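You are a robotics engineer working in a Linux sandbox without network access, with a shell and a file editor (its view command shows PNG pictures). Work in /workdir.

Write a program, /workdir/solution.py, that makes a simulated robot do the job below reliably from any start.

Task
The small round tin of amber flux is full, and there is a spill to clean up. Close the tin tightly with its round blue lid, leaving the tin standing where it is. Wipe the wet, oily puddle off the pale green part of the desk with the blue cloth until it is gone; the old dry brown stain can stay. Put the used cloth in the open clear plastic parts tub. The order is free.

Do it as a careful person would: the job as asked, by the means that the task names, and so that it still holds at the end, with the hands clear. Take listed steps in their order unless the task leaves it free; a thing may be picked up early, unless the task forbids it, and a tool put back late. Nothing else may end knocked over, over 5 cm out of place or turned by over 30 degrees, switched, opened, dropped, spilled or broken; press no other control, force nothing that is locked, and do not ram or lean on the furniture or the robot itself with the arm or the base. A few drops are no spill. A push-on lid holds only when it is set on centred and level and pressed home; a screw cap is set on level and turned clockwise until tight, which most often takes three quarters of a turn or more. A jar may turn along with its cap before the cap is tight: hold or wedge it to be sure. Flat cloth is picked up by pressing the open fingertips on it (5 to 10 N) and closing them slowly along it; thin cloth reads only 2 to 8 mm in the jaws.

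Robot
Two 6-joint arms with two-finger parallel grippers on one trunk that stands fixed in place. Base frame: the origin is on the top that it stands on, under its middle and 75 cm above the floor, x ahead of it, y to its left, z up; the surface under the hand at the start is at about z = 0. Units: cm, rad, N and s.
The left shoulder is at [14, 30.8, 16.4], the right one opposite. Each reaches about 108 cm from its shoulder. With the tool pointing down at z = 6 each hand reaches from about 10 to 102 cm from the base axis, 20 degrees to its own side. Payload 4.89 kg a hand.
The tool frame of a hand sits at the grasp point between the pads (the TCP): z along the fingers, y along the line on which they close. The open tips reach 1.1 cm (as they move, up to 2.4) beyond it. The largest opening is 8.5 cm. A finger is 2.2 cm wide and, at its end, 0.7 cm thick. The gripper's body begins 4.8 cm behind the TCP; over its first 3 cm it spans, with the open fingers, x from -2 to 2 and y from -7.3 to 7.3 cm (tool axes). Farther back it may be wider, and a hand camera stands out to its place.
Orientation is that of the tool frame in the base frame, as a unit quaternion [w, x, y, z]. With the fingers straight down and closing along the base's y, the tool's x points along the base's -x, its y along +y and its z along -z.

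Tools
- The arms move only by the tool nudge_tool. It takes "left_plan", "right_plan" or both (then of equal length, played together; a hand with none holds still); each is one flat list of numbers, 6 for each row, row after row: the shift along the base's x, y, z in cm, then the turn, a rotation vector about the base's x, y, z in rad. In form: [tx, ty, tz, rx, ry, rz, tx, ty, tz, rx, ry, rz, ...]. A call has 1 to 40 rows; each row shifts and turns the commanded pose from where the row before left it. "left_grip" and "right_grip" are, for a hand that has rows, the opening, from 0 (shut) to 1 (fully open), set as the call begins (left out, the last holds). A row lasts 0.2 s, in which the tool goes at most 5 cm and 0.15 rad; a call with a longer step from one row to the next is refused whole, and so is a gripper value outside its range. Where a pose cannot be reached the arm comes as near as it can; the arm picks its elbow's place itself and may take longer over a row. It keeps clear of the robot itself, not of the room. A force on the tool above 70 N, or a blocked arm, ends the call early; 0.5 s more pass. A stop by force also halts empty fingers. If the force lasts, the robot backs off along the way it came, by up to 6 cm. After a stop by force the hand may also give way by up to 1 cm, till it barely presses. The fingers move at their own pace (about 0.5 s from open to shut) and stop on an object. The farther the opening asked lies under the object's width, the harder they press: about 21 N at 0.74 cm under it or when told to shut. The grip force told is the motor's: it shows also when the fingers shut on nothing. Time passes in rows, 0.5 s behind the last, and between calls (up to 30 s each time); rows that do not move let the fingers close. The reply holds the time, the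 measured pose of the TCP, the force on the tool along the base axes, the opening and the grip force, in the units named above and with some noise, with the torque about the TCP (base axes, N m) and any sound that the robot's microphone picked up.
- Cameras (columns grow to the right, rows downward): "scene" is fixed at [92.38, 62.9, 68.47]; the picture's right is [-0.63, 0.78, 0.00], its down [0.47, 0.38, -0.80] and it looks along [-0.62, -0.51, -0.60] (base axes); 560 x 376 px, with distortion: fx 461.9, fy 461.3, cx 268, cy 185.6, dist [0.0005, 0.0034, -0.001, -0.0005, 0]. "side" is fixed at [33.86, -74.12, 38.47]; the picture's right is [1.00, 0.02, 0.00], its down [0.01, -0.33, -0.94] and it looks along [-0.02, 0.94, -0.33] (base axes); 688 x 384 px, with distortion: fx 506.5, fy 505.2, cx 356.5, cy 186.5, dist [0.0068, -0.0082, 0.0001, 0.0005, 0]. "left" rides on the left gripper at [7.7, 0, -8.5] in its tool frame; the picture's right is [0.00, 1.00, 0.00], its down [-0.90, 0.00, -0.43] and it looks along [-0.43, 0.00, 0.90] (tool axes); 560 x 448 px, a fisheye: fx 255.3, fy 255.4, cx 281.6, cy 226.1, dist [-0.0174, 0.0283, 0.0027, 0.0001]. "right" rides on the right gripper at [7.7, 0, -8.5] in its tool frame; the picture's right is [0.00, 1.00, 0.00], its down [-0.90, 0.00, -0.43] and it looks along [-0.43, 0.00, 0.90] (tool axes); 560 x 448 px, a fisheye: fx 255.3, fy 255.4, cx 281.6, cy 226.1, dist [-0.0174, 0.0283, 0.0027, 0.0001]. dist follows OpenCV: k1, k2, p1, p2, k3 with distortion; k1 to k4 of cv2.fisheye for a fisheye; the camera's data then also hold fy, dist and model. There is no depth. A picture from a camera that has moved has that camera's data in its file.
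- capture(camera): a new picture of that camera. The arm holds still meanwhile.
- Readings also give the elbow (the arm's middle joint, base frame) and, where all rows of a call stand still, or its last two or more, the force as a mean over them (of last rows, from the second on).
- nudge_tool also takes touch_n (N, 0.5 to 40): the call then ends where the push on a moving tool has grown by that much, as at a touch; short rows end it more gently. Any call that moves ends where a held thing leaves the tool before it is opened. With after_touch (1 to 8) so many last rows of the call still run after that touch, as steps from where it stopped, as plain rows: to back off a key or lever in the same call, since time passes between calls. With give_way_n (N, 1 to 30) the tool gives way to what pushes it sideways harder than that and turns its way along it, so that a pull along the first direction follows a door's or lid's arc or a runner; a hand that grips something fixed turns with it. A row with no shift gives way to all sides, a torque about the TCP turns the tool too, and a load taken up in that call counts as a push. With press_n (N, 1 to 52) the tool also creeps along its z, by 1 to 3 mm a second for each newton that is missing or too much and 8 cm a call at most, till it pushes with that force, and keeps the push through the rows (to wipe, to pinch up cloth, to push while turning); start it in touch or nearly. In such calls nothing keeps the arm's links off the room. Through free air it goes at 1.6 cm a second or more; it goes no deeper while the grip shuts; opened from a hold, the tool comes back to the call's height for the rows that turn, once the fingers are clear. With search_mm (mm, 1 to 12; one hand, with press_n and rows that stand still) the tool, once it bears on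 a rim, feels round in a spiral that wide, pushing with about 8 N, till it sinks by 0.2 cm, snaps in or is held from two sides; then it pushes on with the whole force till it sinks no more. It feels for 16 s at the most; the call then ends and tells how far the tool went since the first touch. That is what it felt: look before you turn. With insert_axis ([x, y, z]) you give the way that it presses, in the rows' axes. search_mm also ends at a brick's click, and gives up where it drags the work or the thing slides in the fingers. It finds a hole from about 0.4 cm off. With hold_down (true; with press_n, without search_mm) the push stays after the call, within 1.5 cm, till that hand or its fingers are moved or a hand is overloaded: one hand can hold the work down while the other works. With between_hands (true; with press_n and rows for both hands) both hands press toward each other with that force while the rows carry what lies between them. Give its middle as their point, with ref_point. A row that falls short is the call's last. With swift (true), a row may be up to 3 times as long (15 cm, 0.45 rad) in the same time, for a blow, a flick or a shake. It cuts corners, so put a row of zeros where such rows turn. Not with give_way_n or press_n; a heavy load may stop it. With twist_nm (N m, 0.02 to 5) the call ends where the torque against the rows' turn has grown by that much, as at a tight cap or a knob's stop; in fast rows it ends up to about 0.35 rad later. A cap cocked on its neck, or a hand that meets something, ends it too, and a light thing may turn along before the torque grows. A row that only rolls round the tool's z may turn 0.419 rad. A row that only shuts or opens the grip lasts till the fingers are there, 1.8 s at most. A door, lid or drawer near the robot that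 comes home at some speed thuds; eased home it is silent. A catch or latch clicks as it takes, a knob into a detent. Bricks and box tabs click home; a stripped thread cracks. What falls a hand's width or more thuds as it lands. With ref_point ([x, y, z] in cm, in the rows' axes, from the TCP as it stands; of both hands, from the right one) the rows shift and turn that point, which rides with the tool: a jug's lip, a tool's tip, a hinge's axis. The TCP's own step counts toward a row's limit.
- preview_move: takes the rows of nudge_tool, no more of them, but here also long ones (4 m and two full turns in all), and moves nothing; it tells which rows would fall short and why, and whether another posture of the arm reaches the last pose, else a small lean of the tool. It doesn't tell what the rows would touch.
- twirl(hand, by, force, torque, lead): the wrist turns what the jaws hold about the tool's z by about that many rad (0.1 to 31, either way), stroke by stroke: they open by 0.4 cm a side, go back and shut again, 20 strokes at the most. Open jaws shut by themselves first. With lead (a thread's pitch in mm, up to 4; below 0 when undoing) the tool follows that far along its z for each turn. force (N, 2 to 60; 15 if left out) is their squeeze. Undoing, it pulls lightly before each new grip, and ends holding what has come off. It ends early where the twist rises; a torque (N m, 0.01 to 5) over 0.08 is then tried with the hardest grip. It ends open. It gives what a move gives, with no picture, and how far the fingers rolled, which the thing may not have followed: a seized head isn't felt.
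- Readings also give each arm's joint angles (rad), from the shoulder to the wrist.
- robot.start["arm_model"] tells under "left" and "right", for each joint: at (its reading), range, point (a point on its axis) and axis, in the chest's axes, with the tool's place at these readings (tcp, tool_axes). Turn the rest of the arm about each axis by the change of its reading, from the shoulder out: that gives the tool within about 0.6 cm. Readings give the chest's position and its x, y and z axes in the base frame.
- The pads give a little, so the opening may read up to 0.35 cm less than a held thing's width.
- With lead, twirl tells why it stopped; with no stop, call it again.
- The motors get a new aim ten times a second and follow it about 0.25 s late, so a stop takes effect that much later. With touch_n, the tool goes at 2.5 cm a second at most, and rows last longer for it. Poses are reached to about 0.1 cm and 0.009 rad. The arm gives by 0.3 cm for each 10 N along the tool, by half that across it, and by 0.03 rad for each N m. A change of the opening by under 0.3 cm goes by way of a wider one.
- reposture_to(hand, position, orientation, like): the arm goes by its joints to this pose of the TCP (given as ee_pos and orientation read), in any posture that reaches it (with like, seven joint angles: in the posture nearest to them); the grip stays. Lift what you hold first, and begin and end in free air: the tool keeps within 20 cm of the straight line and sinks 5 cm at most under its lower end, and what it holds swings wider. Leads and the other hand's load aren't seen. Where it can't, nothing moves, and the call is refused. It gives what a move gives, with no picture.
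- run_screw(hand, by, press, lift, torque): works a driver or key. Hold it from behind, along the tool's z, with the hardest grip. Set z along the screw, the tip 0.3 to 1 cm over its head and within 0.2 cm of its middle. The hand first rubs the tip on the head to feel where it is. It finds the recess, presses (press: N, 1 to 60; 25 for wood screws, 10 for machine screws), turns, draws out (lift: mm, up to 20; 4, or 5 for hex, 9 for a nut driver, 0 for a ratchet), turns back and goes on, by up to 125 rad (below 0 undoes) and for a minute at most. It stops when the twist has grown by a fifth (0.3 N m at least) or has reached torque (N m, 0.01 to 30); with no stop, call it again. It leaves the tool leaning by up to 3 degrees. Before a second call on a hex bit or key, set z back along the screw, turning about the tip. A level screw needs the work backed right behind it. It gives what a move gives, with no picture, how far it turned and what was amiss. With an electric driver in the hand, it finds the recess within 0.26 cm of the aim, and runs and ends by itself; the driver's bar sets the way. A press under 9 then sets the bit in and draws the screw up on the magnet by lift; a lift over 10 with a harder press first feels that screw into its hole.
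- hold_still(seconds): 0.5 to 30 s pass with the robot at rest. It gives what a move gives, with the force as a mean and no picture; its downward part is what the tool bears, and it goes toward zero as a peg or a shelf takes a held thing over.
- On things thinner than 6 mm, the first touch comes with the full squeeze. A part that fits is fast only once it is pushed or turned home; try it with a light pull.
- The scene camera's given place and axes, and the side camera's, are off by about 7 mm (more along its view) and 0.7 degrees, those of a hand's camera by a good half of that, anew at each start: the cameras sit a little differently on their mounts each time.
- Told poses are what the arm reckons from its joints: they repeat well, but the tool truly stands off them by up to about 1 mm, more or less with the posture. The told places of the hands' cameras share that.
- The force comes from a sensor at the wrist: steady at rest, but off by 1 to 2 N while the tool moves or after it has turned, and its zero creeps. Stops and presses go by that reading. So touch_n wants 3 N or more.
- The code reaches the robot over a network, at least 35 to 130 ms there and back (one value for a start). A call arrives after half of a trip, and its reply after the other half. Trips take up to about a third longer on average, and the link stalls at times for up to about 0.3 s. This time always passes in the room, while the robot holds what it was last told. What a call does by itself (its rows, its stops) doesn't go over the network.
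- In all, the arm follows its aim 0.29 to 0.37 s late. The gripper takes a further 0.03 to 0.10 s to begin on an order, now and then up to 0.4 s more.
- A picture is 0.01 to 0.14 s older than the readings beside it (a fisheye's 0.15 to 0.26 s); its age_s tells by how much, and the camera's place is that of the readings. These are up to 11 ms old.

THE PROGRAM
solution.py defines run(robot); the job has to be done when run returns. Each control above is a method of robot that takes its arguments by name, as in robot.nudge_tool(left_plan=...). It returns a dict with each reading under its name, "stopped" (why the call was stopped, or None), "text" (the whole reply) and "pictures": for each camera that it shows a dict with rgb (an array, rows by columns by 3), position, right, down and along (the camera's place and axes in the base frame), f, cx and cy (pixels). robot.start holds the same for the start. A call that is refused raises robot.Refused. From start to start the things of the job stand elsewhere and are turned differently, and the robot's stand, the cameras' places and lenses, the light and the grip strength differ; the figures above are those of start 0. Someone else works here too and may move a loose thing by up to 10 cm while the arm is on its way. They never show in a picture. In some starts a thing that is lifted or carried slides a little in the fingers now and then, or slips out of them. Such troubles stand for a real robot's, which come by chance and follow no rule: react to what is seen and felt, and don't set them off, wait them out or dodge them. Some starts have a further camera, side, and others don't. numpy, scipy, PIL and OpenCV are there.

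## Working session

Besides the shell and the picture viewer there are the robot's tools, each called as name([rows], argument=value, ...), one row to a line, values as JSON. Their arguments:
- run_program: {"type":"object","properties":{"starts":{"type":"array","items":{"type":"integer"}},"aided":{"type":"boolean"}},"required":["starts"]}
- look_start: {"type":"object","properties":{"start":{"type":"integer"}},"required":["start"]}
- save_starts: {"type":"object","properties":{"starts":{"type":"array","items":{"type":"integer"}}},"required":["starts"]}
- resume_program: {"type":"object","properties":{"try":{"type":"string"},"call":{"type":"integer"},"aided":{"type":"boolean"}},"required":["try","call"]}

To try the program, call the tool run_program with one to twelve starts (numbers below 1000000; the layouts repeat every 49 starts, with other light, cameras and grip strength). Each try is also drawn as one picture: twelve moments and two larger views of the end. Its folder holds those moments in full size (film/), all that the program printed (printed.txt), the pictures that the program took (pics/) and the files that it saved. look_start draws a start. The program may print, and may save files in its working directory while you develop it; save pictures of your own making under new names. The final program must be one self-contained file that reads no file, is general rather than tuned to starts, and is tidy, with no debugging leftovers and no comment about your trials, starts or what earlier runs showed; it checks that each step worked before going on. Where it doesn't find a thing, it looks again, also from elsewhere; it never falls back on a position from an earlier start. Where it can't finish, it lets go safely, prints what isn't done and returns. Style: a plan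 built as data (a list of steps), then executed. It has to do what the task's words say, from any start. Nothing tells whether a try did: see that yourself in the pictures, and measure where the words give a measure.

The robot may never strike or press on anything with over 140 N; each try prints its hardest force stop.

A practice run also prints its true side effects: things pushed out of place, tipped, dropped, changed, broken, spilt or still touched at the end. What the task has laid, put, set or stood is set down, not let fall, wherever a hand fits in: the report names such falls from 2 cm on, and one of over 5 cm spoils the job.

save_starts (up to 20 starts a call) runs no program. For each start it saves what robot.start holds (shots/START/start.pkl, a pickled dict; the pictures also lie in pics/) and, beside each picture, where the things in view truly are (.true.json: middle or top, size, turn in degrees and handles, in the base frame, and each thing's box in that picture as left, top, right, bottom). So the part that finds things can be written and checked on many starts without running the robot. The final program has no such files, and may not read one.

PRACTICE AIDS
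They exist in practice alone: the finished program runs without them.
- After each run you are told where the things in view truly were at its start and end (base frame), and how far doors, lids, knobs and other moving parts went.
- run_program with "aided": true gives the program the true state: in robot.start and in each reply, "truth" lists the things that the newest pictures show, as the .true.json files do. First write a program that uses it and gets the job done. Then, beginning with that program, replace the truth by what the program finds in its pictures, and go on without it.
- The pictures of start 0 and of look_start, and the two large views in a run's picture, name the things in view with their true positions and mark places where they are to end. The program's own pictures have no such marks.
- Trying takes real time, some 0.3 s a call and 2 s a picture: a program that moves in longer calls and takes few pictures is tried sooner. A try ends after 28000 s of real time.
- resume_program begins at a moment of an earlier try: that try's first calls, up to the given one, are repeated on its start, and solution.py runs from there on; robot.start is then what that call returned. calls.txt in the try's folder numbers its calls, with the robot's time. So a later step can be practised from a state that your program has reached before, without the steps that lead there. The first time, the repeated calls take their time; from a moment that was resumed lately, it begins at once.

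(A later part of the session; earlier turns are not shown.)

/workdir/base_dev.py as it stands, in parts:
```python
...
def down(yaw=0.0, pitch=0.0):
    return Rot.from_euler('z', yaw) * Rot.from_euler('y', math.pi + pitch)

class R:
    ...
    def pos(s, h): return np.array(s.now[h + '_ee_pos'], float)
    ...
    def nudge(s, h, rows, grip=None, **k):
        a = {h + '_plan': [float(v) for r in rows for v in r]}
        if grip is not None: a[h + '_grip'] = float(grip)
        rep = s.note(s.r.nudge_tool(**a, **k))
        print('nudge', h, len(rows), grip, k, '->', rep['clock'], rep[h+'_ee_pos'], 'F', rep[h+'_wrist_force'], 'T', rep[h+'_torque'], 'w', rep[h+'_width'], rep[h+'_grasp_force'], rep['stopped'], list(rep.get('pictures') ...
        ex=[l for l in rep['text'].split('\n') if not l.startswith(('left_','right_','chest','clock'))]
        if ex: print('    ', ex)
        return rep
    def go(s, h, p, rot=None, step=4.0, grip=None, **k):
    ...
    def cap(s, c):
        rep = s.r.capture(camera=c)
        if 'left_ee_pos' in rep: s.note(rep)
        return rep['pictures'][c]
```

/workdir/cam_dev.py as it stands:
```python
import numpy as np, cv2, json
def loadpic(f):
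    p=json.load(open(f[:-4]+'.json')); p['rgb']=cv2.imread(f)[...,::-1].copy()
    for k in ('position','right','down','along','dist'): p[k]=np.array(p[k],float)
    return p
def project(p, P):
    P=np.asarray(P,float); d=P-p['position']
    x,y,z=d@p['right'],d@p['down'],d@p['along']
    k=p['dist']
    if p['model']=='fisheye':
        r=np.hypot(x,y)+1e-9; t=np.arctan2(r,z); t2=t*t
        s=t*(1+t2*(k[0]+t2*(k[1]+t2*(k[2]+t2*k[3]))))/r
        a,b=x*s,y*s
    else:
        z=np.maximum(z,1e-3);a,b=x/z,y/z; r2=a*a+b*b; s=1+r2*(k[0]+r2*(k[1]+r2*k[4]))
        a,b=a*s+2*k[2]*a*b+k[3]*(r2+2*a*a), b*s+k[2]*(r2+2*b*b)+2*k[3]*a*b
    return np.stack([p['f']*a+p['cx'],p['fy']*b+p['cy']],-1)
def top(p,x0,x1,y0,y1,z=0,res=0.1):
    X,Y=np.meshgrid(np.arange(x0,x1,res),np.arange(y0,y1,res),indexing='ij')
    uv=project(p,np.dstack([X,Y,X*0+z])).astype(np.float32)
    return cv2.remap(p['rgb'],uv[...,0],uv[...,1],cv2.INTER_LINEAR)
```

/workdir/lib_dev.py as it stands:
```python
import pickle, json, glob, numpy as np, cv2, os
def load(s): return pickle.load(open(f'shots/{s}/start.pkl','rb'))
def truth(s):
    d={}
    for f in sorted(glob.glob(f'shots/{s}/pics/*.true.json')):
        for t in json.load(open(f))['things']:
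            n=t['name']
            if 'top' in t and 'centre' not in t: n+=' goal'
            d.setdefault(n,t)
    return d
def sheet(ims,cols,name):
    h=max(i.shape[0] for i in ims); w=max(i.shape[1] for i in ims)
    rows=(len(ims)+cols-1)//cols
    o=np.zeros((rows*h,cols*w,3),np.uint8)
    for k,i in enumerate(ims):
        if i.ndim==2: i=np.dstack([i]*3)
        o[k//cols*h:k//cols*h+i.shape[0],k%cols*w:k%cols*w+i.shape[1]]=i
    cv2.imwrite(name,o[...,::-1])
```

View /workdir/runs/005_start7/film/11_85s.png

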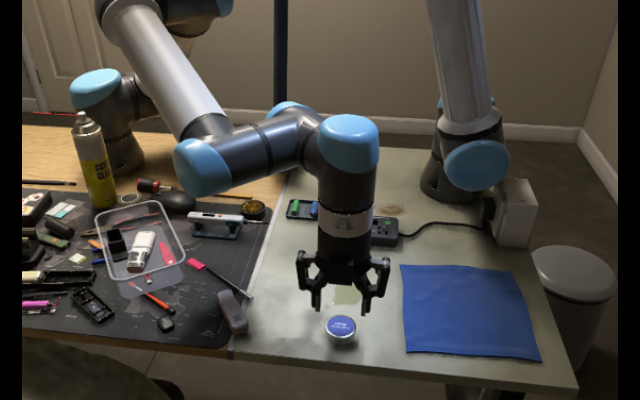

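```bash
cd /workdir; sed -i "s/^        print('nudge'/        log('nudge'/; s/if ex: print/if ex: log/" base_dev.py; cat >> base_dev.py <<'E'
_f=open('log.txt','w')
def log(*a): print(*a,file=_f,flush=True)
E
cat base_dev.py > solution.py; cat >> solution.py <<'E'

def run(robot):
    r = R(robot)
    h='left'
    key=round(robot.start['left_ee_pos'][0],2)
    mode={50.7:('d',1,0),50.1:('d',0,1),50.14:('d',-1,0),51.45:('h',0,1)}[key]
    def S():
        r.cap(h); return np.array(r.truth['flux tin']['centre']), np.array(r.truth['flux tin lid']['centre'])
    def T(tag,rep=None):
        t,l=S(); print(tag, 'tin',t,'lid-tin',(l-t).round(2),'tilt',r.truth['flux tin lid']['tilt'],'tcp',r.pos(h), 'SNAP' if rep and 'snap' in rep['text'] else '')
    r.go('right', [47, -25, 32], down())
    r.go(h, [42, 15, 14], down(), grip=0.8)
    tin,home=S()
    for off in ((0.3,0.22,0.15,0.08,0) if mode[0]=='d' else (0.35,0.25,0.15,0)):
        tin,lid=S()
        r.go(h, [lid[0], lid[1], 2.6], down(), grip=0.8)
        r.go(h, [lid[0], lid[1], 0.0], down(), step=0.2, touch_n=4)
        r.nudge(h, [[0,0,0.4,0,0,0],[0]*6])
        r.nudge(h, [[0]*6]*3, grip=0.0)
        z0=r.pos(h)[2]
        r.nudge(h, [[0,0,1,0,0,0]]*3)
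        r.go(h, [tin[0], tin[1], 5], down())
        tin,l=S()
        p = r.pos(h)+tin-l+[off*mode[1],off*mode[2],0]
        if mode[0]=='d':
            r.go(h, [p[0], p[1], 4.2], down()); r.go(h, [p[0], p[1], 4.0], down()); T(('above',off))
            r.nudge(h, [[0,0,-.1,0,0,0]]*6, touch_n=3)
            rep=r.nudge(h, [[0]*6]*6, press_n=5); T('  5N',rep)
        else:
            a=0.15; ref=[0,0,-z0]
            r.go(h, [p[0]+0.5, p[1], 4.6], down())
            r.nudge(h, [[0,0,0,0,a/2,0]]*2, ref_point=ref); T(('tilted',off))
            r.nudge(h, [[0,0,-(4.6-z0-1.85)/3,0,0,0]]*3); T('  low')
            r.nudge(h, [[-0.2,0,0,0,0,0]]*3); T('  hook')
            r.nudge(h, [[-0.1,0,-0.05,0,0,0]]*2); T('  hook2')
            rep=r.nudge(h, [[0,0,-0.01,0,-a/4,0]]*4, ref_point=[2.3,0,-z0-0.3]); T('  level',rep)
        rep=r.nudge(h, [[0]*6]*8, press_n=15); T('  15N',rep)
        if 'snap' in rep['text']: break
        if np.linalg.norm((S()[1]-S()[0])[:2])<0.15 and r.truth['flux tin lid']['centre'][2]<1.85:
            rep=r.nudge(h, [[0]*6]*8, press_n=30); T('  30N',rep); break
        r.nudge(h, [[0,0,.5,0,0,0]]*4)
        r.go(h, [home[0], home[1], 5], down())
        r.go(h, [home[0], home[1], 1.5], down(), step=.4, touch_n=4)
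        r.nudge(h, [[0]*6]*2, grip=0.8)
        r.nudge(h, [[0,0,1,0,0,0]]*3)
    r.nudge(h, [[0]*6]*3, grip=0.75)
    r.nudge(h, [[0,0,1,0,0,0]]*5)
E
```

```text
(no output)
```

run_program(starts=[18,24,28,16], aided=true)

```text
start 18: the program ran to its end; ended at 128 s after 120 calls; force stops 0; side effects: flux was pushed out of place; picture: runs/006_start18/film.png
truly, at the start (base frame, cm): flux tin middle [34.7, 17.6, 0.9], turned 64.0 degrees; microfibre cloth middle [45.7, 45.2, 0.3], its own corners [[56.8, 35.2, 0.3], [56.0, 55.6, 0.3], [35.4, 54.8, 0.3], [36.2, 34.4, 0.4]], 100% lying open; clear parts tub top [41.8, -13.9, 1.6], turned 125.0 degrees; white power bank middle [52.9, 6.5, 1.3], turned 34.0 degrees; black plastic cap middle [56.7, -3.7, 0.9], turned 45.0 degrees; black pen middle [45.7, 4.0, 0.8], turned 55.0 degrees; precision screwdriver middle [50.8, -9.4, 0.9], turned 61.0 degrees; spare slide switch middle [47.8, -10.2, 2.0], turned 33.0 degrees; pink plastic hook middle [41.4, -3.8, 0.7], turned -120.0 degrees; clear parts tub middle [41.9, -13.8, 4.1], turned 125.0 degrees; pink pull tab middle [40.3, -9.8, 1.8], turned -144.0 degrees; flux tin lid middle [45.0, 15.0, 0.3], turned 90.0 degrees; patterned trimmer body middle [41.6, -14.1, 2.7], turned -169.0 degrees; trimmer cover middle [54.4, -17.6, 1.0], turned 57.0 degrees; trimmer power button middle [52.9, -20.1, 1.0], slid to -0.0 (shut 0.0, open 0.1); soldering iron button middle [30.4, -1.8, 4.4], slid to -0.0 (shut 0.0, open 0.1)
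truly, at the end (base frame, cm): flux tin middle [44.6, 14.9, 0.9], turned 61.0 degrees; microfibre cloth middle [45.7, 45.2, 0.3], its own corners [[56.8, 35.2, 0.3], [56.0, 55.6, 0.3], [35.4, 54.8, 0.3], [36.2, 34.4, 0.4]], 100% lying open; clear parts tub top [41.8, -13.9, 1.6], turned 125.0 degrees; flux tin lid middle [45.1, 15.0, 1.9], turned 88.0 degrees; black pen middle [45.7, 4.0, 0.8], turned 55.0 degrees; white power bank middle [52.9, 6.5, 1.3], turned 34.0 degrees; pink plastic hook middle [41.4, -3.8, 0.7], turned -120.0 degrees; soldering iron button middle [30.4, -1.8, 4.4], slid to -0.0 (shut 0.0, open 0.1); cordless soldering iron middle [30.4, 0.0, 3.4], turned 90.0 degrees; cell charger spring contact middle [28.7, 31.2, 3.0], slid to -0.06 (shut -0.1, open 0.2); black plastic cap middle [56.7, -3.7, 0.9], turned 45.0 degrees; cell charger middle [27.0, 29.0, 1.9], turned -90.0 degrees; soldering iron stand middle [30.4, -2.8, 2.0], turned 90.0 degrees; brass wool pot middle [23.4, 3.2, 1.6], turned 90.0 degrees; contact cleaner nozzle middle [23.4, -31.6, 21.4], slid to -0.0 (shut 0.0, open 0.3); precision screwdriver middle [50.8, -9.4, 0.9], turned 61.0 degrees
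truly, parts that move: trimmer power button slides from 0 (shut) to 1 (open) mm: -0 at the start, -0 to -0 on the way, -0 at the end; soldering iron button slides from 0 (shut) to 1 (open) mm: -0 at the start, -0 to -0 on the way, -0 at the end; contact cleaner nozzle slides from 0 (shut) to 3 (open) mm: -0 at the start, -0 to -0 on the way, -0 at the end; vise jaw slides from -9 (shut) to 22 (open) mm: -0 at the start, -0 to -0 on the way, -0 at the end; vise wing screw turns from 5160 (shut) to -2160 (open) degrees: -0 at the start, -0 to -0 on the way, -0 at the end; brass motor cam turns from 0 (shut) to 360 (open) degrees: -0 at the start, -0 to -0 on the way, -0 at the end; cell charger spring contact slides from -1 (shut) to 2 (open) mm: -0.6 at the start, -0.6 to -0.6 on the way, -0.6 at the end; charger button slides from 0 (shut) to 1 (open) mm: -0 at the start, -0 to -0 on the way, -0 at the end
('above', 0.3) tin [34.7 17.6  0.9] lid-tin [0.3 0.1 1.3] tilt 1 tcp [34.98 17.66  3.91] 
  5N tin [34.7 17.6  0.9] lid-tin [0.3 0.1 1.1] tilt 1 tcp [35.01 17.66  3.73] 
  15N tin [34.7 17.6  0.8] lid-tin [0.4 0.  1.1] tilt 5 tcp [35.03 17.61  3.62] 
('above', 0.22) tin [35.1 17.3  0.9] lid-tin [0.3 0.  1.3] tilt 0 tcp [35.32 17.25  3.99] 
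  5N tin [35.1 17.3  0.9] lid-tin [ 0.3 -0.1  1.1] tilt 0 tcp [35.34 17.24  3.75] 
  15N tin [35.1 17.3  0.8] lid-tin [ 0.4 -0.1  1.1] tilt 5 tcp [35.43 17.19  3.65] 
('above', 0.15) tin [35.  17.3  0.9] lid-tin [0.1 0.  1.3] tilt 1 tcp [35.08 17.33  3.96] 
  5N tin [35.  17.3  0.9] lid-tin [0.2 0.  1.1] tilt 1 tcp [35.11 17.33  3.79] 
  15N tin [35.  17.3  0.8] lid-tin [0.2 0.  1.1] tilt 7 tcp [35.17 17.29  3.63] 
('above', 0.08) tin [44.6 15.   2.7] lid-tin [0.2 0.  1.1] tilt 8 tcp [44.79 15.01  3.98] 
  5N tin [44.6 15.   0.9] lid-tin [0.2 0.  1.4] tilt 8 tcp [44.75 15.04  2.5 ] 
  15N tin [44.7 15.   0.9] lid-tin [0.1 0.  1. ] tilt 8 tcp [44.78 15.04  2.07] 
('above', 0) tin [44.6 14.9  0.9] lid-tin [0.  0.  3.1] tilt 13 tcp [44.69 14.89  4.06] 
  5N tin [44.6 14.9  0.9] lid-tin [ 0.1 -0.1  1.6] tilt 12 tcp [44.8  14.83  2.63] 
  15N tin [44.7 14.9  0.9] lid-tin [0.  0.  1.1] tilt 2 tcp [44.78 14.88  2.14]

start 24: the program ran to its end; ended at 123 s after 120 calls; force stops 0; side effects: none; picture: runs/006_start24/film.png
truly, at the start (base frame, cm): flux tin middle [37.7, 14.6, 0.9], turned 143.0 degrees; microfibre cloth middle [45.7, 45.2, 0.3], its own corners [[56.8, 35.2, 0.3], [56.0, 55.6, 0.3], [35.4, 54.8, 0.3], [36.2, 34.4, 0.4]], 100% lying open; clear parts tub top [41.8, -13.9, 1.6], turned 125.0 degrees; black plastic cap middle [56.7, -3.7, 0.9], turned 45.0 degrees; white power bank middle [52.9, 6.5, 1.3], turned 34.0 degrees; precision screwdriver middle [50.8, -9.4, 0.9], turned 61.0 degrees; spare slide switch middle [47.8, -10.2, 2.0], turned 33.0 degrees; black pen middle [45.7, 4.0, 0.8], turned 55.0 degrees; clear parts tub middle [41.9, -13.8, 4.1], turned 125.0 degrees; pink plastic hook middle [41.4, -3.8, 0.7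], turned -120.0 degrees; pink pull tab middle [40.3, -9.8, 1.8], turned -144.0 degrees; trimmer cover middle [54.4, -17.6, 1.0], turned 57.0 degrees; patterned trimmer body middle [41.6, -14.1, 2.7], turned -169.0 degrees; trimmer power button middle [52.9, -20.1, 1.0], slid to -0.0 (shut 0.0, open 0.1); flux tin lid middle [45.0, 15.0, 0.3], turned 90.0 degrees; black trimmer stand middle [40.5, -19.4, 3.1], turned 125.0 degrees
truly, at the end (base frame, cm): flux tin middle [45.1, 15.0, 0.9], turned 141.0 degrees; microfibre cloth middle [45.7, 45.2, 0.3], its own corners [[56.8, 35.2, 0.3], [56.0, 55.6, 0.3], [35.4, 54.8, 0.3], [36.2, 34.4, 0.4]], 100% lying open; clear parts tub top [41.8, -13.9, 1.6], turned 125.0 degrees; flux tin lid middle [45.2, 15.0, 1.9], turned 89.0 degrees; black pen middle [45.7, 4.0, 0.8], turned 55.0 degrees; white power bank middle [52.9, 6.5, 1.3], turned 34.0 degrees; pink plastic hook middle [41.4, -3.8, 0.7], turned -120.0 degrees; soldering iron button middle [30.4, -1.8, 4.4], slid to -0.0 (shut 0.0, open 0.1); cordless soldering iron middle [30.4, 0.0, 3.4], turned 90.0 degrees; black plastic cap middle [56.7, -3.7, 0.9], turned 45.0 degrees; cell charger spring contact middle [28.7, 31.2, 3.0], slid to -0.06 (shut -0.1, open 0.2); cell charger middle [27.0, 29.0, 1.9], turned -90.0 degrees; soldering iron stand middle [30.4, -2.8, 2.0], turned 90.0 degrees; brass wool pot middle [23.4, 3.2, 1.6], turned 90.0 degrees; precision screwdriver middle [50.8, -9.4, 0.9], turned 61.0 degrees; battery cell middle [20.5, 16.2, 0.9], turned 180.0 degrees
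truly, parts that move: trimmer power button slides from 0 (shut) to 1 (open) mm: -0 at the start, -0 to -0 on the way, -0 at the end; contact cleaner nozzle slides from 0 (shut) to 3 (open) mm: -0 at the start, -0 to -0 on the way, -0 at the end; vise jaw slides from -9 (shut) to 22 (open) mm: -0 at the start, -0 to -0 on the way, -0 at the end; vise wing screw turns from 5160 (shut) to -2160 (open) degrees: -0 at the start, -0 to -0 on the way, -0 at the end; brass motor cam turns from 0 (shut) to 360 (open) degrees: -0 at the start, -0 to -0 on the way, -0 at the end; soldering iron button slides from 0 (shut) to 1 (open) mm: -0 at the start, -0 to -0 on the way, -0 at the end; cell charger spring contact slides from -1 (shut) to 2 (open) mm: -0.6 at the start, -0.6 to -0.6 on the way, -0.6 at the end
('above', 0.3) tin [37.7 14.6  0.9] lid-tin [0.  0.4 1.3] tilt 0 tcp [37.76 14.98  4.  ] 
  5N tin [37.7 14.6  0.8] lid-tin [0.1 0.3 1.2] tilt 0 tcp [37.8  14.93  3.78] 
  15N tin [37.7 14.6  0.8] lid-tin [0.1 0.3 1.2] tilt 1 tcp [37.82 14.91  3.72] 
('above', 0.22) tin [37.7 14.6  0.9] lid-tin [0.  0.2 1.4] tilt 1 tcp [37.74 14.77  4.06] 
  5N tin [37.7 14.5  0.9] lid-tin [0.  0.2 1.2] tilt 1 tcp [37.78 14.74  3.74] 
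  15N tin [37.8 14.5  0.8] lid-tin [0.  0.2 1.2] tilt 3 tcp [37.85 14.76  3.51] 
('above', 0.15) tin [45.  14.9  0.9] lid-tin [0.1 0.1 2.8] tilt 8 tcp [45.03 15.06  3.92] 
  5N tin [45.  14.9  0.9] lid-tin [0.1 0.1 1.4] tilt 8 tcp [45.06 15.02  2.58] 
  15N tin [45.1 15.   0.9] lid-tin [0.  0.1 1. ] tilt 8 tcp [45.02 15.06  2.1 ] 
('above', 0.08) tin [45.1 15.   0.9] lid-tin [0.  0.1 2.9] tilt 7 tcp [45.17 15.1   3.98] 
  5N tin [45.1 15.   0.9] lid-tin [0.1 0.1 1.3] tilt 7 tcp [45.19 15.12  2.43] 
  15N tin [45.1 15.   0.8] lid-tin [0.1 0.1 1.2] tilt 1 tcp [45.25 15.12  2.1 ] 
('above', 0) tin [45.1 15.   0.9] lid-tin [0.  0.1 3. ] tilt 9 tcp [45.06 15.11  3.99] 
  5N tin [45.1 15.   0.9] lid-tin [0.1 0.1 1.3] tilt 5 tcp [45.19 15.1   2.36] 
  15N tin [45.1 15.   0.9] lid-tin [0.2 0.  1.2] tilt 2 tcp [45.2  15.06  2.11]

start 28: the program ran to its end; ended at 51 s after 48 calls; force stops 0; side effects: none; picture: runs/006_start28/film.png
truly, at the start (base frame, cm): flux tin middle [32.0, 14.3, 0.9], turned 151.0 degrees; microfibre cloth middle [45.7, 45.2, 0.3], its own corners [[56.8, 35.2, 0.3], [56.0, 55.6, 0.3], [35.4, 54.8, 0.3], [36.2, 34.4, 0.4]], 100% lying open; clear parts tub top [41.8, -13.9, 1.6], turned 125.0 degrees; black plastic cap middle [56.7, -3.7, 0.9], turned 45.0 degrees; spare slide switch middle [47.8, -10.2, 2.0], turned 33.0 degrees; precision screwdriver middle [50.8, -9.4, 0.9], turned 61.0 degrees; white power bank middle [52.9, 6.5, 1.3], turned 34.0 degrees; cell charger plug middle [22.5, 52.7, 5.6], turned 0.0 degrees; clear parts tub middle [41.9, -13.8, 4.1], turned 125.0 degrees; black pen middle [45.7, 4.0, 0.8], turned 55.0 degrees; trimmer cover middle [54.4, -17.6, 1.0], turned 57.0 degrees; patterned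 trimmer body middle [41.6, -14.1, 2.7], turned -169.0 degrees; pink pull tab middle [40.3, -9.8, 1.8], turned -144.0 degrees; pink plastic hook middle [41.4, -3.8, 0.7], turned -120.0 degrees; trimmer power button middle [52.9, -20.1, 1.0], slid to -0.0 (shut 0.0, open 0.1); cell charger spring contact middle [28.7, 31.2, 3.0], slid to -0.06 (shut -0.1, open 0.2)
truly, at the end (base frame, cm): flux tin middle [32.0, 14.1, 0.9], turned 152.0 degrees; microfibre cloth middle [45.7, 45.2, 0.3], its own corners [[56.8, 35.2, 0.3], [56.0, 55.6, 0.3], [35.4, 54.8, 0.3], [36.2, 34.4, 0.4]], 100% lying open; clear parts tub top [41.8, -13.9, 1.6], turned 125.0 degrees; flux tin lid middle [32.0, 14.1, 1.7], turned 90.0 degrees; battery cell middle [20.5, 16.2, 0.9], turned 180.0 degrees; battery cell middle [20.5, 12.0, 0.9], turned 180.0 degrees; spare cell tray middle [20.5, 16.0, 0.5], turned 90.0 degrees; battery cell middle [20.5, 20.4, 0.9], turned 180.0 degrees; brass wool pot middle [23.4, 3.2, 1.6], turned 90.0 degrees; soldering iron button middle [30.4, -1.8, 4.4], slid to -0.0 (shut 0.0, open 0.1); cell charger middle [27.0, 29.0, 1.9], turned -90.0 degrees; cordless soldering iron middle [30.4, 0.0, 3.4], turned 90.0 degrees; cell charger spring contact middle [28.7, 31.2, 3.0], slid to -0.06 (shut -0.1, open 0.2); soldering iron stand middle [30.4, -2.8, 2.0], turned 90.0 degrees; black pen middle [45.7, 4.0, 0.8], turned 55.0 degrees; charger button middle [25.8, 32.0, 2.5], slid to -0.0 (shut 0.0, open 0.1)
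truly, parts that move: trimmer power button slides from 0 (shut) to 1 (open) mm: -0 at the start, -0 to -0 on the way, -0 at the end; cell charger spring contact slides from -1 (shut) to 2 (open) mm: -0.6 at the start, -0.6 to -0.6 on the way, -0.6 at the end; contact cleaner nozzle slides from 0 (shut) to 3 (open) mm: -0 at the start, -0 to -0 on the way, -0 at the end; vise jaw slides from -9 (shut) to 22 (open) mm: -0 at the start, -0 to -0 on the way, -0 at the end; vise wing screw turns from 5160 (shut) to -2160 (open) degrees: -0 at the start, -0 to -0 on the way, -0 at the end; curved tweezers leg turns from 0 (shut) to 3 (open) degrees: -0 at the start, -0 to -0 on the way, -0 at the end; soldering iron button slides from 0 (shut) to 1 (open) mm: -0 at the start, -0 to -0 on the way, -0 at the end; charger button slides from 0 (shut) to 1 (open) mm: -0 at the start, -0 to -0 on the way, -0 at the end
('above', 0.3) tin [32.  14.3  0.9] lid-tin [-0.3  0.   1.5] tilt 1 tcp [31.67 14.29  4.07] 
  5N tin [32.  14.3  0.9] lid-tin [-0.3  0.   1.1] tilt 1 tcp [31.71 14.25  3.73] 
  15N tin [32.  14.3  0.8] lid-tin [-0.2 -0.1  1.1] tilt 10 tcp [31.82 14.22  3.16] 
('above', 0.22) tin [32.  14.3  0.9] lid-tin [-0.2  0.   1.3] tilt 0 tcp [31.85 14.25  3.96] 
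  5N tin [32.  14.3  0.9] lid-tin [-0.2 -0.1  1.1] tilt 1 tcp [31.95 14.23  3.77] 
  15N tin [32.  14.2  0.8] lid-tin [0.  0.  0.9] tilt 4 tcp [32.05 14.19  3.16] 
  30N tin [32.  14.2  0.8] lid-tin [0.  0.  0.8] tilt 1 tcp [32.   14.18  2.08]

start 16: the program ran to its end; ended at 88 s after 82 calls; force stops 0; side effects: none; picture: runs/006_start16/film.png
truly, at the start (base frame, cm): flux tin middle [35.6, 18.4, 0.9], turned 29.0 degrees; microfibre cloth middle [45.7, 45.2, 0.3], its own corners [[56.8, 35.2, 0.3], [56.0, 55.6, 0.3], [35.4, 54.8, 0.3], [36.2, 34.4, 0.4]], 100% lying open; clear parts tub top [41.8, -13.9, 1.6], turned 125.0 degrees; black plastic cap middle [56.7, -3.7, 0.9], turned 45.0 degrees; precision screwdriver middle [50.8, -9.4, 0.9], turned 61.0 degrees; spare slide switch middle [47.8, -10.2, 2.0], turned 33.0 degrees; white power bank middle [52.9, 6.5, 1.3], turned 34.0 degrees; black pen middle [45.7, 4.0, 0.8], turned 55.0 degrees; clear parts tub middle [41.9, -13.8, 4.1], turned 125.0 degrees; trimmer cover middle [54.4, -17.6, 1.0], turned 57.0 degrees; pink plastic hook middle [41.4, -3.8, 0.7], turned -120.0 degrees; pink pull tab middle [40.3, -9.8, 1.8], turned -144.0 degrees; patterned trimmer body middle [41.6, -14.1, 2.7], turned -169.0 degrees; trimmer power button middle [52.9, -20.1, 1.0], slid to -0.0 (shut 0.0, open 0.1); black trimmer stand middle [40.5, -19.4, 3.1], turned 125.0 degrees; wire nippers handle middle [41.4, -19.1, 0.8], turned to 0.0 degrees (shut -10.0, open 0.0)
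truly, at the end (base frame, cm): flux tin middle [34.2, 18.8, 0.9], turned 24.0 degrees; microfibre cloth middle [45.7, 45.2, 0.3], its own corners [[56.8, 35.2, 0.3], [56.0, 55.6, 0.3], [35.4, 54.8, 0.3], [36.2, 34.4, 0.4]], 100% lying open; clear parts tub top [41.8, -13.9, 1.6], turned 125.0 degrees; flux tin lid middle [34.2, 18.8, 1.6], turned 90.0 degrees; cell charger middle [27.0, 29.0, 1.9], turned -90.0 degrees; cell charger spring contact middle [28.7, 31.2, 3.0], slid to -0.06 (shut -0.1, open 0.2); battery cell middle [20.5, 20.4, 0.9], turned 180.0 degrees; battery cell middle [20.5, 16.2, 0.9], turned 180.0 degrees; spare cell tray middle [20.5, 16.0, 0.5], turned 90.0 degrees; charger button middle [25.8, 32.0, 2.5], slid to -0.0 (shut 0.0, open 0.1); battery cell middle [20.5, 12.0, 0.9], turned 180.0 degrees; brass wool pot middle [23.4, 3.2, 1.6], turned 90.0 degrees; black pen middle [45.7, 4.0, 0.8], turned 55.0 degrees; soldering iron button middle [30.4, -1.8, 4.4], slid to -0.0 (shut 0.0, open 0.1); cordless soldering iron middle [30.4, 0.0, 3.4], turned 90.0 degrees; soldering iron stand middle [30.4, -2.8, 2.0], turned 90.0 degrees
truly, parts that move: trimmer power button slides from 0 (shut) to 1 (open) mm: -0 at the start, -0 to -0 on the way, -0 at the end; wire nippers handle turns from -10 (shut) to 0 (open) degrees: 0 at the start, 0 to 0 on the way, 0 at the end; contact cleaner nozzle slides from 0 (shut) to 3 (open) mm: -0 at the start, -0 to -0 on the way, -0 at the end; vise jaw slides from -9 (shut) to 22 (open) mm: -0 at the start, -0 to -0 on the way, -0 at the end; vise wing screw turns from 5160 (shut) to -2160 (open) degrees: -0 at the start, -0 to -0 on the way, -0 at the end; curved tweezers leg turns from 0 (shut) to 3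 (open) degrees: -0 at the start, -0 to -0 on the way, -0 at the end; soldering iron button slides from 0 (shut) to 1 (open) mm: -0 at the start, -0 to -0 on the way, -0 at the end; cell charger spring contact slides from -1 (shut) to 2 (open) mm: -0.6 at the start, -0.6 to -0.6 on the way, -0.6 at the end
('tilted', 0.35) tin [35.6 18.4  0.9] lid-tin [0.5 0.4 2. ] tilt 9 tcp [36.36 18.76  4.66] 
  low tin [35.6 18.4  0.9] lid-tin [0.5 0.4 1.4] tilt 9 tcp [36.34 18.76  3.97] 
  hook tin [35.2 18.5  0.9] lid-tin [0.3 0.2 1.4] tilt 9 tcp [35.77 18.73  3.98] 
  hook2 tin [35.1 18.5  0.9] lid-tin [0.3 0.2 1.3] tilt 9 tcp [35.66 18.75  3.93] 
  level tin [35.  18.5  0.8] lid-tin [0.3 0.2 1.2] tilt 1 tcp [35.26 18.71  3.75] 
  15N tin [35.1 18.5  0.8] lid-tin [0.2 0.2 1.2] tilt 3 tcp [35.34 18.72  3.64] 
('tilted', 0.25) tin [35.  18.6  0.9] lid-tin [0.5 0.3 2. ] tilt 9 tcp [35.79 18.86  4.59] 
  low tin [35.  18.6  0.9] lid-tin [0.5 0.3 1.4] tilt 9 tcp [35.78 18.86  3.97] 
  hook tin [34.7 18.6  0.9] lid-tin [0.3 0.2 1.4] tilt 9 tcp [35.28 18.81  4.01] 
  hook2 tin [34.6 18.6  0.9] lid-tin [0.2 0.3 1.4] tilt 9 tcp [35.09 18.86  3.98] 
  level tin [34.6 18.6  0.9] lid-tin [0.1 0.2 1.1] tilt 1 tcp [34.73 18.84  3.73] 
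  15N tin [34.6 18.6  0.8] lid-tin [0.1 0.2 1.2] tilt 1 tcp [34.73 18.83  3.65] 
('tilted', 0.15) tin [34.5 18.7  0.9] lid-tin [0.5 0.1 2. ] tilt 8 tcp [35.3  18.81  4.59] 
  low tin [34.5 18.7  0.9] lid-tin [0.5 0.1 1.4] tilt 8 tcp [35.28 18.81  4.04] 
  hook tin [34.3 18.8  0.9] lid-tin [0.1 0.  1.4] tilt 8 tcp [34.67 18.77  3.99] 
  hook2 tin [34.2 18.8  0.9] lid-tin [0.  0.  1.2] tilt 8 tcp [34.5  18.75  3.88] 
  level tin [34.1 18.7  0.9] lid-tin [0.1 0.  1.1] tilt 1 tcp [34.21 18.74  3.74] 
  15N tin [34.2 18.7  0.8] lid-tin [0.  0.  0.7] tilt 0 tcp [34.21 18.75  3.26] SNAP
```

```bash
cd /workdir; grep -h " 0.0 {}" runs/006_start*/log.txt | cut -c1-140 | awk 'NR%4==1'; ls runs/005_start22/pics | grep png | tr '\n' ' '; python3 -c "
from lib_dev import *
from cam_dev import *
ims=[]
for s in (3,7,22,26,29):
    t=truth(s); tin=t['flux tin']['centre']; c=np.array(t['microfibre cloth']['centre'])-[45.7,45.2,.3]+[45,15,0]
    fs=sorted(glob.glob(f'runs/005_start{s}/pics/*right.png'))[4:]
    for i,cc,z in ((0,tin,1.7),(1,tin,1.7),(2,tin,1.7),(8,tin,1.7),(3,c,.7),(5,c,.7),(6,c,.7)):
        p=loadpic(fs[i]); im=top(p,cc[0]-4,cc[0]+4,cc[1]-4,cc[1]+4,z,1/30)[:240,:240].copy()
        cv2.drawMarker(im,(120,120),(255,0,0),0,8); ims.append(im)
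sheet(ims,7,'v/a.png')
"
```

```text
nudge left 3 0.0 {} -> 11.8 [44.99, 15.02, 2.1] F [0.3, -0.3, -0.3] T [0.06, 0.04, -0.05] w 5.13 27.1 None []
nudge left 3 0.0 {} -> 35.7 [45.07, 14.99, 2.1] F [-0.1, 0.6, -0.3] T [-0.09, -0.01, 0.01] w 5.12 40.7 None []
nudge left 3 0.0 {} -> 11.0 [45.03, 15.01, 2.1] F [1.0, -0.3, 0.0] T [0.04, 0.15, -0.01] w 5.12 27.2 None []
nudge left 3 0.0 {} -> 102.3 [44.91, 14.98, 2.12] F [1.4, 0.0, -0.8] T [0.0, 0.2, -0.01] w 5.08 26.6 None []
000_left.png 000_right.png 000_scene.png 000_side.png 003_right.png 006_right.png 008_right.png 009_scene.png 011_right.png 014_right.png 016_right.png 020_right.png 022_right.png 025_right.png 031_right.png 033_right.png 036_right.png 041_right.png 043_right.png 048_right.png 050_right.png 055_right.png 057_right.png 062_right.png 064_right.png 069_right.png 071_right.png 076_right.png 078_right.png 083_right.png 085_right.png 090_right.png 092_right.png 095_right.png 
```

View /workdir/v/a.png

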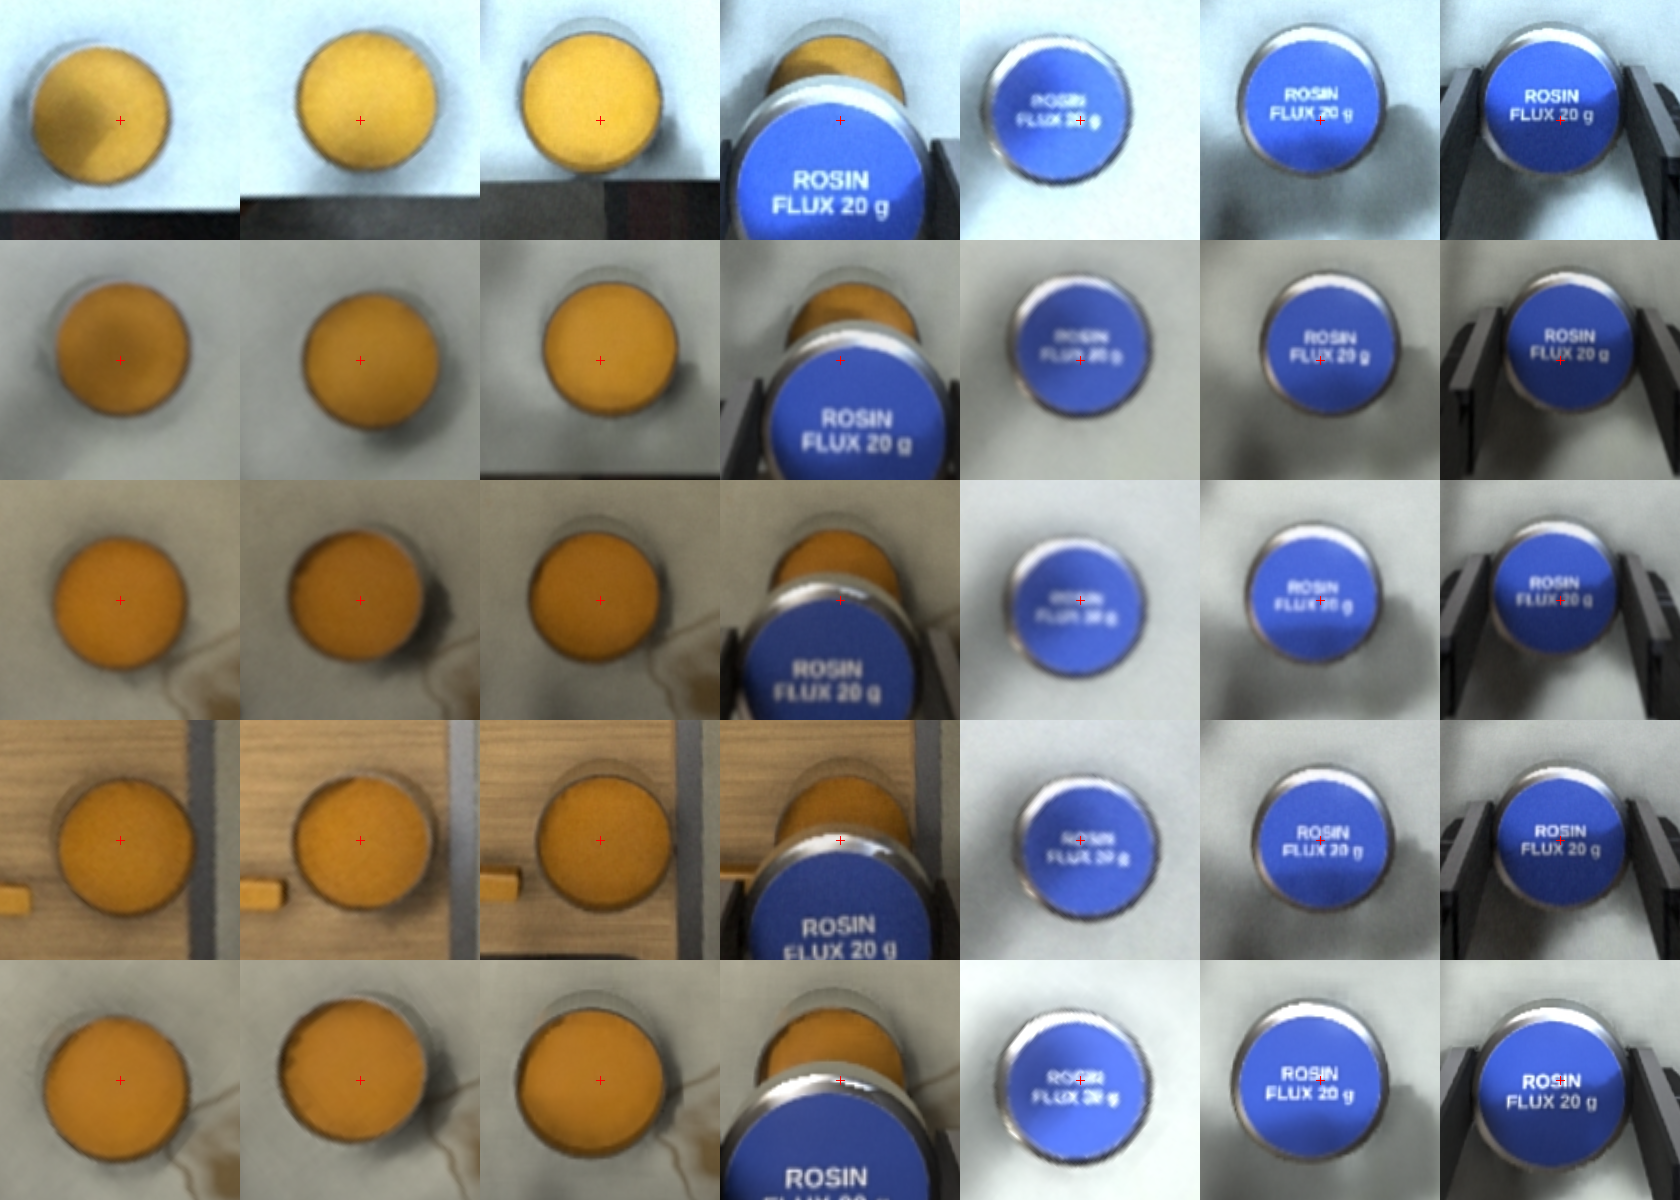

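```bash
cd /workdir; mkdir -p src; cat > src/a_head.py <<'E'
"""Close the flux tin, wipe up the puddle and put the cloth in the parts tub.

Lengths are in cm, angles in rad, forces in N, places in the base frame.
"""
import math
from collections import namedtuple

import cv2
import numpy as np
from scipy import ndimage
from scipy.optimize import least_squares
from scipy.spatial.transform import Rotation

# The things.
Disc = namedtuple("Disc", "name radius height sign")  # sign: +1 amber, -1 blue
FLUX = Disc("tin", 2.25, 1.7, 1)
LABEL = Disc("lid", 2.15, 0.7, -1)
E
cat > src/b_view.py <<'E'


# ---------------------------------------------------------------- geometry

def unit(angle):
    """The level unit vector, or vectors, at a bearing."""
    angle = np.asarray(angle, float)
    return np.stack([np.cos(angle), np.sin(angle)], -1)


def at(xy, z):
    """Points of the desk's plane, lifted to height z."""
    xy = np.asarray(xy, float)[..., :2]
    return np.concatenate([xy, np.full(xy.shape[:-1] + (1,), float(z))], -1)


def apart(a, b):
    """The level distance between two places."""
    return float(np.linalg.norm(np.asarray(a)[:2] - np.asarray(b)[:2]))


def downward(yaw):
    """Fingers down; the hand's camera looks toward the bearing yaw."""
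    return Rotation.from_euler("z", yaw) * Rotation.from_euler("y", math.pi)


class Grid:
    """A level raster: rows run along x, columns along y."""

    def __init__(self, low, high, step):
        self.low, self.step = np.asarray(low, float)[:2], step
        axes = [np.arange(a, b, step) for a, b in zip(self.low, high)]
        self.xy = np.stack(np.meshgrid(*axes, indexing="ij"), -1)

    @classmethod
    def around(cls, centre, reach, step):
        centre = np.asarray(centre, float)[:2]
        return cls(centre - reach, centre + reach + step / 2, step)

    def place(self, cell):
        return self.low + self.step * np.asarray(cell, float)

    def read(self, image, xy):
        cells = (np.asarray(xy) - self.low) / self.step
        return ndimage.map_coordinates(image, np.moveaxis(cells, -1, 0), order=1, mode="nearest")

    def blur(self, image, sigma):
        return cv2.GaussianBlur(image, (0, 0), sigma / self.step)

    def disc(self, radius):
        n = int(radius / self.step)
        span = np.arange(-n, n + 1) * self.step
        return (np.hypot(span[:, None], span) <= radius).astype(np.uint8)


class View:
    """A picture and its camera; mount is the shift and turn that correct the camera's told pose."""

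    def __init__(self, picture, mount=None):
        self.picture = picture
        self.rgb = np.asarray(picture["rgb"], np.float32)
        self.fisheye = picture.get("model") == "fisheye"
        self.origin, self.axes = self.pose(np.zeros(6) if mount is None else mount)

    def pose(self, mount):
        axes = np.column_stack([self.picture[k] for k in ("right", "down", "along")])
        origin = np.asarray(self.picture["position"], float) + axes @ mount[:3]
        return origin, axes @ Rotation.from_rotvec(mount[3:]).as_matrix()

    def rays(self, points):
        return (np.asarray(points, float) - self.origin) @ self.axes

    def pixels(self, points):
        p = self.picture
        x, y, z = np.moveaxis(self.rays(points), -1, 0)
        k = np.r_[np.asarray(p.get("dist", []), float), np.zeros(5)]
        if self.fisheye:
            r = np.hypot(x, y) + 1e-9
            t = np.arctan2(r, z)
            scale = t * np.polyval([k[3], k[2], k[1], k[0], 1], t * t) / r
            a, b, inside = x * scale, y * scale, t < 1.05
        else:
            a, b = x / np.maximum(z, 1e-3), y / np.maximum(z, 1e-3)
            r2 = np.minimum(a * a + b * b, 4.0)
            scale, inside = np.polyval([k[4], k[1], k[0], 1], r2), r2 < 2
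            a, b = (a * scale + 2 * k[2] * a * b + k[3] * (r2 + 2 * a * a),
                    b * scale + 2 * k[3] * a * b + k[2] * (r2 + 2 * b * b))
        u, v = p["f"] * a + p["cx"], p.get("fy", p["f"]) * b + p["cy"]
        rows, columns = self.rgb.shape[:2]
        inside = inside & (u >= 1) & (u <= columns - 2) & (v >= 1) & (v <= rows - 2)
        if self.fisheye:  # the gripper fills the foot of a hand's picture
            inside &= (b < 0.11) | ((np.abs(a) < 0.2) & (b < 0.5))
        return u.astype(np.float32), v.astype(np.float32), inside

    def colours(self, points):
        """The colours at a 2-D array of points, and which of them are in sight."""
        u, v, inside = self.pixels(points)
        rgb = cv2.remap(self.rgb, u, v, cv2.INTER_CUBIC, borderMode=cv2.BORDER_REPLICATE)
        return np.clip(rgb, 0, 255), inside

    def plan(self, grid, z):
        """The picture as seen from straight above, true for things at height z."""
        return self.colours(at(grid.xy, z))


def warmth(rgb):
    """Above zero for amber, below zero for blue, much the same in light and in shade."""
    return np.log((rgb[..., 0] + 12) / (rgb[..., 2] + 12))
E
cat > src/c_disc.py <<'E'


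# ---------------------------------------------------------------- tin and lid

Outline = namedtuple("Outline", "view disc centre radius rays share")


def trace(view, disc, centre, reach, frame=np.eye(3), hidden=None):
    """Points where the disc's colour ends, on spokes from a guessed centre, in its own plane."""
    spokes = unit(np.linspace(0, 2 * math.pi, 96, endpoint=False))
    radii = np.arange(disc.radius - reach - 0.2, disc.radius + reach + 0.2, 0.02)
    points = centre + at(spokes[:, None] * radii[:, None], 0) @ frame.T
    rgb, _ = view.colours(points)
    colour = disc.sign * (rgb[..., 0] - rgb[..., 2])
    fall = -ndimage.gaussian_filter1d(colour, 2.5, axis=1, order=1, mode="nearest")
    rows, k = np.arange(len(spokes)), 10 + fall[:, 10:-10].argmax(1)
    before, peak, after = fall[rows, k - 1], fall[rows, k], fall[rows, k + 1]
    shift = np.clip((after - before) / np.maximum(2 * (2 * peak - before - after), 1e-6), -1, 1)
    edge = spokes * (radii[k] + 0.02 * shift)[:, None]
    good = (peak > 0.9) & (disc.sign * warmth(rgb[rows, k - 10]) > 0.25)
    if hidden is not None:
        good &= ~hidden(points[rows, k + 8])
    return edge[good]


def fit_circle(points, radius, trust):
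    """A circle through most of the points; trust weighs the radius that is expected."""
    def misses(q):
        return np.r_[np.linalg.norm(points - q[:2], axis=1) - q[2], [trust * (q[2] - radius) / 4] * 4]
    q = np.array([0, 0, radius], float)
    for scale in (0.2, 0.04):
        q = least_squares(misses, q, loss="cauchy", f_scale=scale).x
    return q[:2], q[2], np.abs(misses(q)[:-4]) < 0.08


def outline(view, disc, guess, least=0.7, trust=0.3, hidden=None):
    """The outline of the flux or of the lid's label near a guessed place, or None."""
    centre = at(guess, disc.height)
    for reach in (0.9, 0.5, 0.25):
        edge = trace(view, disc, centre, reach, hidden=hidden)
        if len(edge) < 20:
            return None
        middle, radius, close = fit_circle(edge, disc.radius, trust)
        points = centre + at(edge[close], 0)
        centre = centre + at(middle, 0)
    share = close.sum() / 96
    if share < least or abs(radius / disc.radius - 1) > 0.13:
        return None
    return Outline(view, disc, centre[:2], radius, view.rays(points), share)


def calibrate(outlines):
    """The camera's mount error from outlines seen at several poses of the hand.

    Returns the mount, each disc's place and radius, and the largest mean miss of an outline.
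    """
    first = {o.disc.name: o for o in outlines}
    slot = {name: 6 + 3 * i for i, name in enumerate(first)}

    def misses(q):
        each = []
        for o in outlines:
            origin, axes = o.view.pose(q[:6])
            rays = o.rays @ axes.T
            points = origin + rays * ((o.disc.height - origin[2]) / rays[:, 2:])
            x, y, radius = q[slot[o.disc.name]:][:3]
            each.append(np.linalg.norm(points[:, :2] - (x, y), axis=1) - radius)
        return each

    def cost(q):
        return np.concatenate([m / (0.03 * math.sqrt(len(m))) for m in misses(q)]
                              + [q[:3] / 0.4, q[3:6] / 0.007])

    start = np.concatenate([np.zeros(6)] + [np.r_[o.centre, o.radius] for o in first.values()])
    q = least_squares(cost, start, x_scale="jac").x
    found = {name: (q[i:i + 2], q[i + 2]) for name, i in slot.items()}
    return q[:6], found, max(float(np.abs(m).mean()) for m in misses(q))
E
cat > t_cal.py <<'E'
from lib_dev import *
from cam_dev import loadpic
for f in ('a_head','b_view','c_disc'): exec(open(f'src/{f}.py').read())
np.set_printoptions(precision=3,suppress=True,linewidth=200)
for s in (3,5,7,22,26,29):
    t=truth(s); tin=np.array(t['flux tin']['centre'][:2]); lid=(np.array(t['microfibre cloth']['centre'])-[45.7,45.2,.3]+[45,15,0])[:2]
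    fs=sorted(glob.glob(f'runs/005_start{s}/pics/*right.png'))[4:]
    P=[loadpic(f) for f in fs[:9]]
    O=[outline(View(P[i]),FLUX,tin) for i in (0,1,2)]+[outline(View(P[i]),LABEL,lid) for i in (3,4,5)]
    print(s,[None if o is None else (round(o.radius,3),round(o.share,2)) for o in O])
    for name,sel in (('all',O),('tin',O[:3]),('lid',O[3:])):
        m,f,e=calibrate([o for o in sel if o])
        print('  ',name,m,{k:((v[0]-(tin if k=='tin' else lid)).round(3).tolist(),round(float(v[1]),3)) for k,v in f.items()},round(e,3))
E
python3 t_cal.py | sed 's/np.float64//g'
```

```text
3 [((2.268), (1.0)), ((2.285), (1.0)), ((2.29), (1.0)), ((2.205), (1.0)), ((2.191), (1.0)), ((2.204), (1.0))]
   all [ 0.161  0.349  0.391 -0.006  0.004  0.001] {'tin': ([-0.049, -0.066], 2.264), 'lid': ([-0.047, -0.081], 2.184)} 0.038
   tin [ 0.225  0.435  0.151 -0.003  0.003  0.001] {'tin': ([-0.042, -0.035], 2.291)} 0.017
   lid [ 0.128  0.309  0.434 -0.008  0.004  0.001] {'lid': ([-0.051, -0.11], 2.18)} 0.022
5 [((2.294), (1.0)), ((2.296), (1.0)), ((2.334), (1.0)), ((2.246), (1.0)), ((2.236), (1.0)), ((2.271), (1.0))]
   all [ 0.131 -0.071  0.186  0.002  0.003  0.001] {'tin': ([0.027, 0.105], 2.28), 'lid': ([0.096, 0.112], 2.223)} 0.029
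   tin [ 0.131 -0.094  0.202 -0.     0.001  0.   ] {'tin': ([0.039, 0.078], 2.28)} 0.02
   lid [ 0.163 -0.089  0.079  0.001  0.003  0.001] {'lid': ([0.087, 0.14], 2.235)} 0.02
7 [((2.17), (1.0)), ((2.195), (1.0)), ((2.176), (1.0)), ((2.13), (1.0)), ((2.122), (1.0)), ((2.093), (1.0))]
   all [-0.312  0.337 -0.406  0.004  0.001  0.001] {'tin': ([-0.057, 0.044], 2.236), 'lid': ([-0.056, 0.039], 2.168)} 0.027
   tin [-0.276  0.31  -0.308  0.004 -0.     0.001] {'tin': ([-0.063, 0.056], 2.225)} 0.025
   lid [-0.313  0.306 -0.381  0.003  0.     0.001] {'lid': ([-0.057, 0.031], 2.166)} 0.026
22 [((2.134), (1.0)), ((2.119), (0.94)), ((2.105), (0.97)), ((2.094), (1.0)), ((2.094), (1.0)), ((2.049), (1.0))]
   all [ 0.202  0.13  -0.575  0.006  0.002  0.   ] {'tin': ([-0.054, 0.056], 2.179), 'lid': ([0.034, -0.006], 2.136)} 0.048
   tin [ 0.217  0.076 -0.379  0.005 -0.002 -0.001] {'tin': ([-0.07, 0.016], 2.157)} 0.028
   lid [ 0.21   0.129 -0.571  0.005  0.004  0.001] {'lid': ([0.042, 0.034], 2.136)} 0.026
26 [((2.19), (1.0)), ((2.155), (0.96)), ((2.144), (0.99)), ((2.152), (1.0)), ((2.136), (1.0)), ((2.119), (1.0))]
   all [ 0.074  0.092 -0.53   0.006  0.002  0.001] {'tin': ([0.082, 0.225], 2.215), 'lid': ([0.14, 0.206], 2.188)} 0.033
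   tin [ 0.047  0.072 -0.417  0.004  0.002  0.001] {'tin': ([0.104, 0.211], 2.205)} 0.03
   lid [ 0.115  0.048 -0.485  0.006  0.001  0.   ] {'lid': ([0.112, 0.22], 2.181)} 0.02
29 [((2.339), (1.0)), ((2.343), (0.98)), ((2.405), (0.94)), ((2.273), (1.0)), ((2.276), (1.0)), ((2.338), (1.0))]
   all [ 0.316 -0.153  0.583 -0.001  0.003  0.001] {'tin': ([-0.082, 0.057], 2.286), 'lid': ([-0.04, 0.036], 2.222)} 0.026
   tin [ 0.328 -0.136  0.445 -0.001  0.003  0.   ] {'tin': ([-0.066, 0.053], 2.304)} 0.029
   lid [ 0.322 -0.185  0.491 -0.002  0.003  0.001] {'lid': ([-0.05, 0.038], 2.232)} 0.022
```

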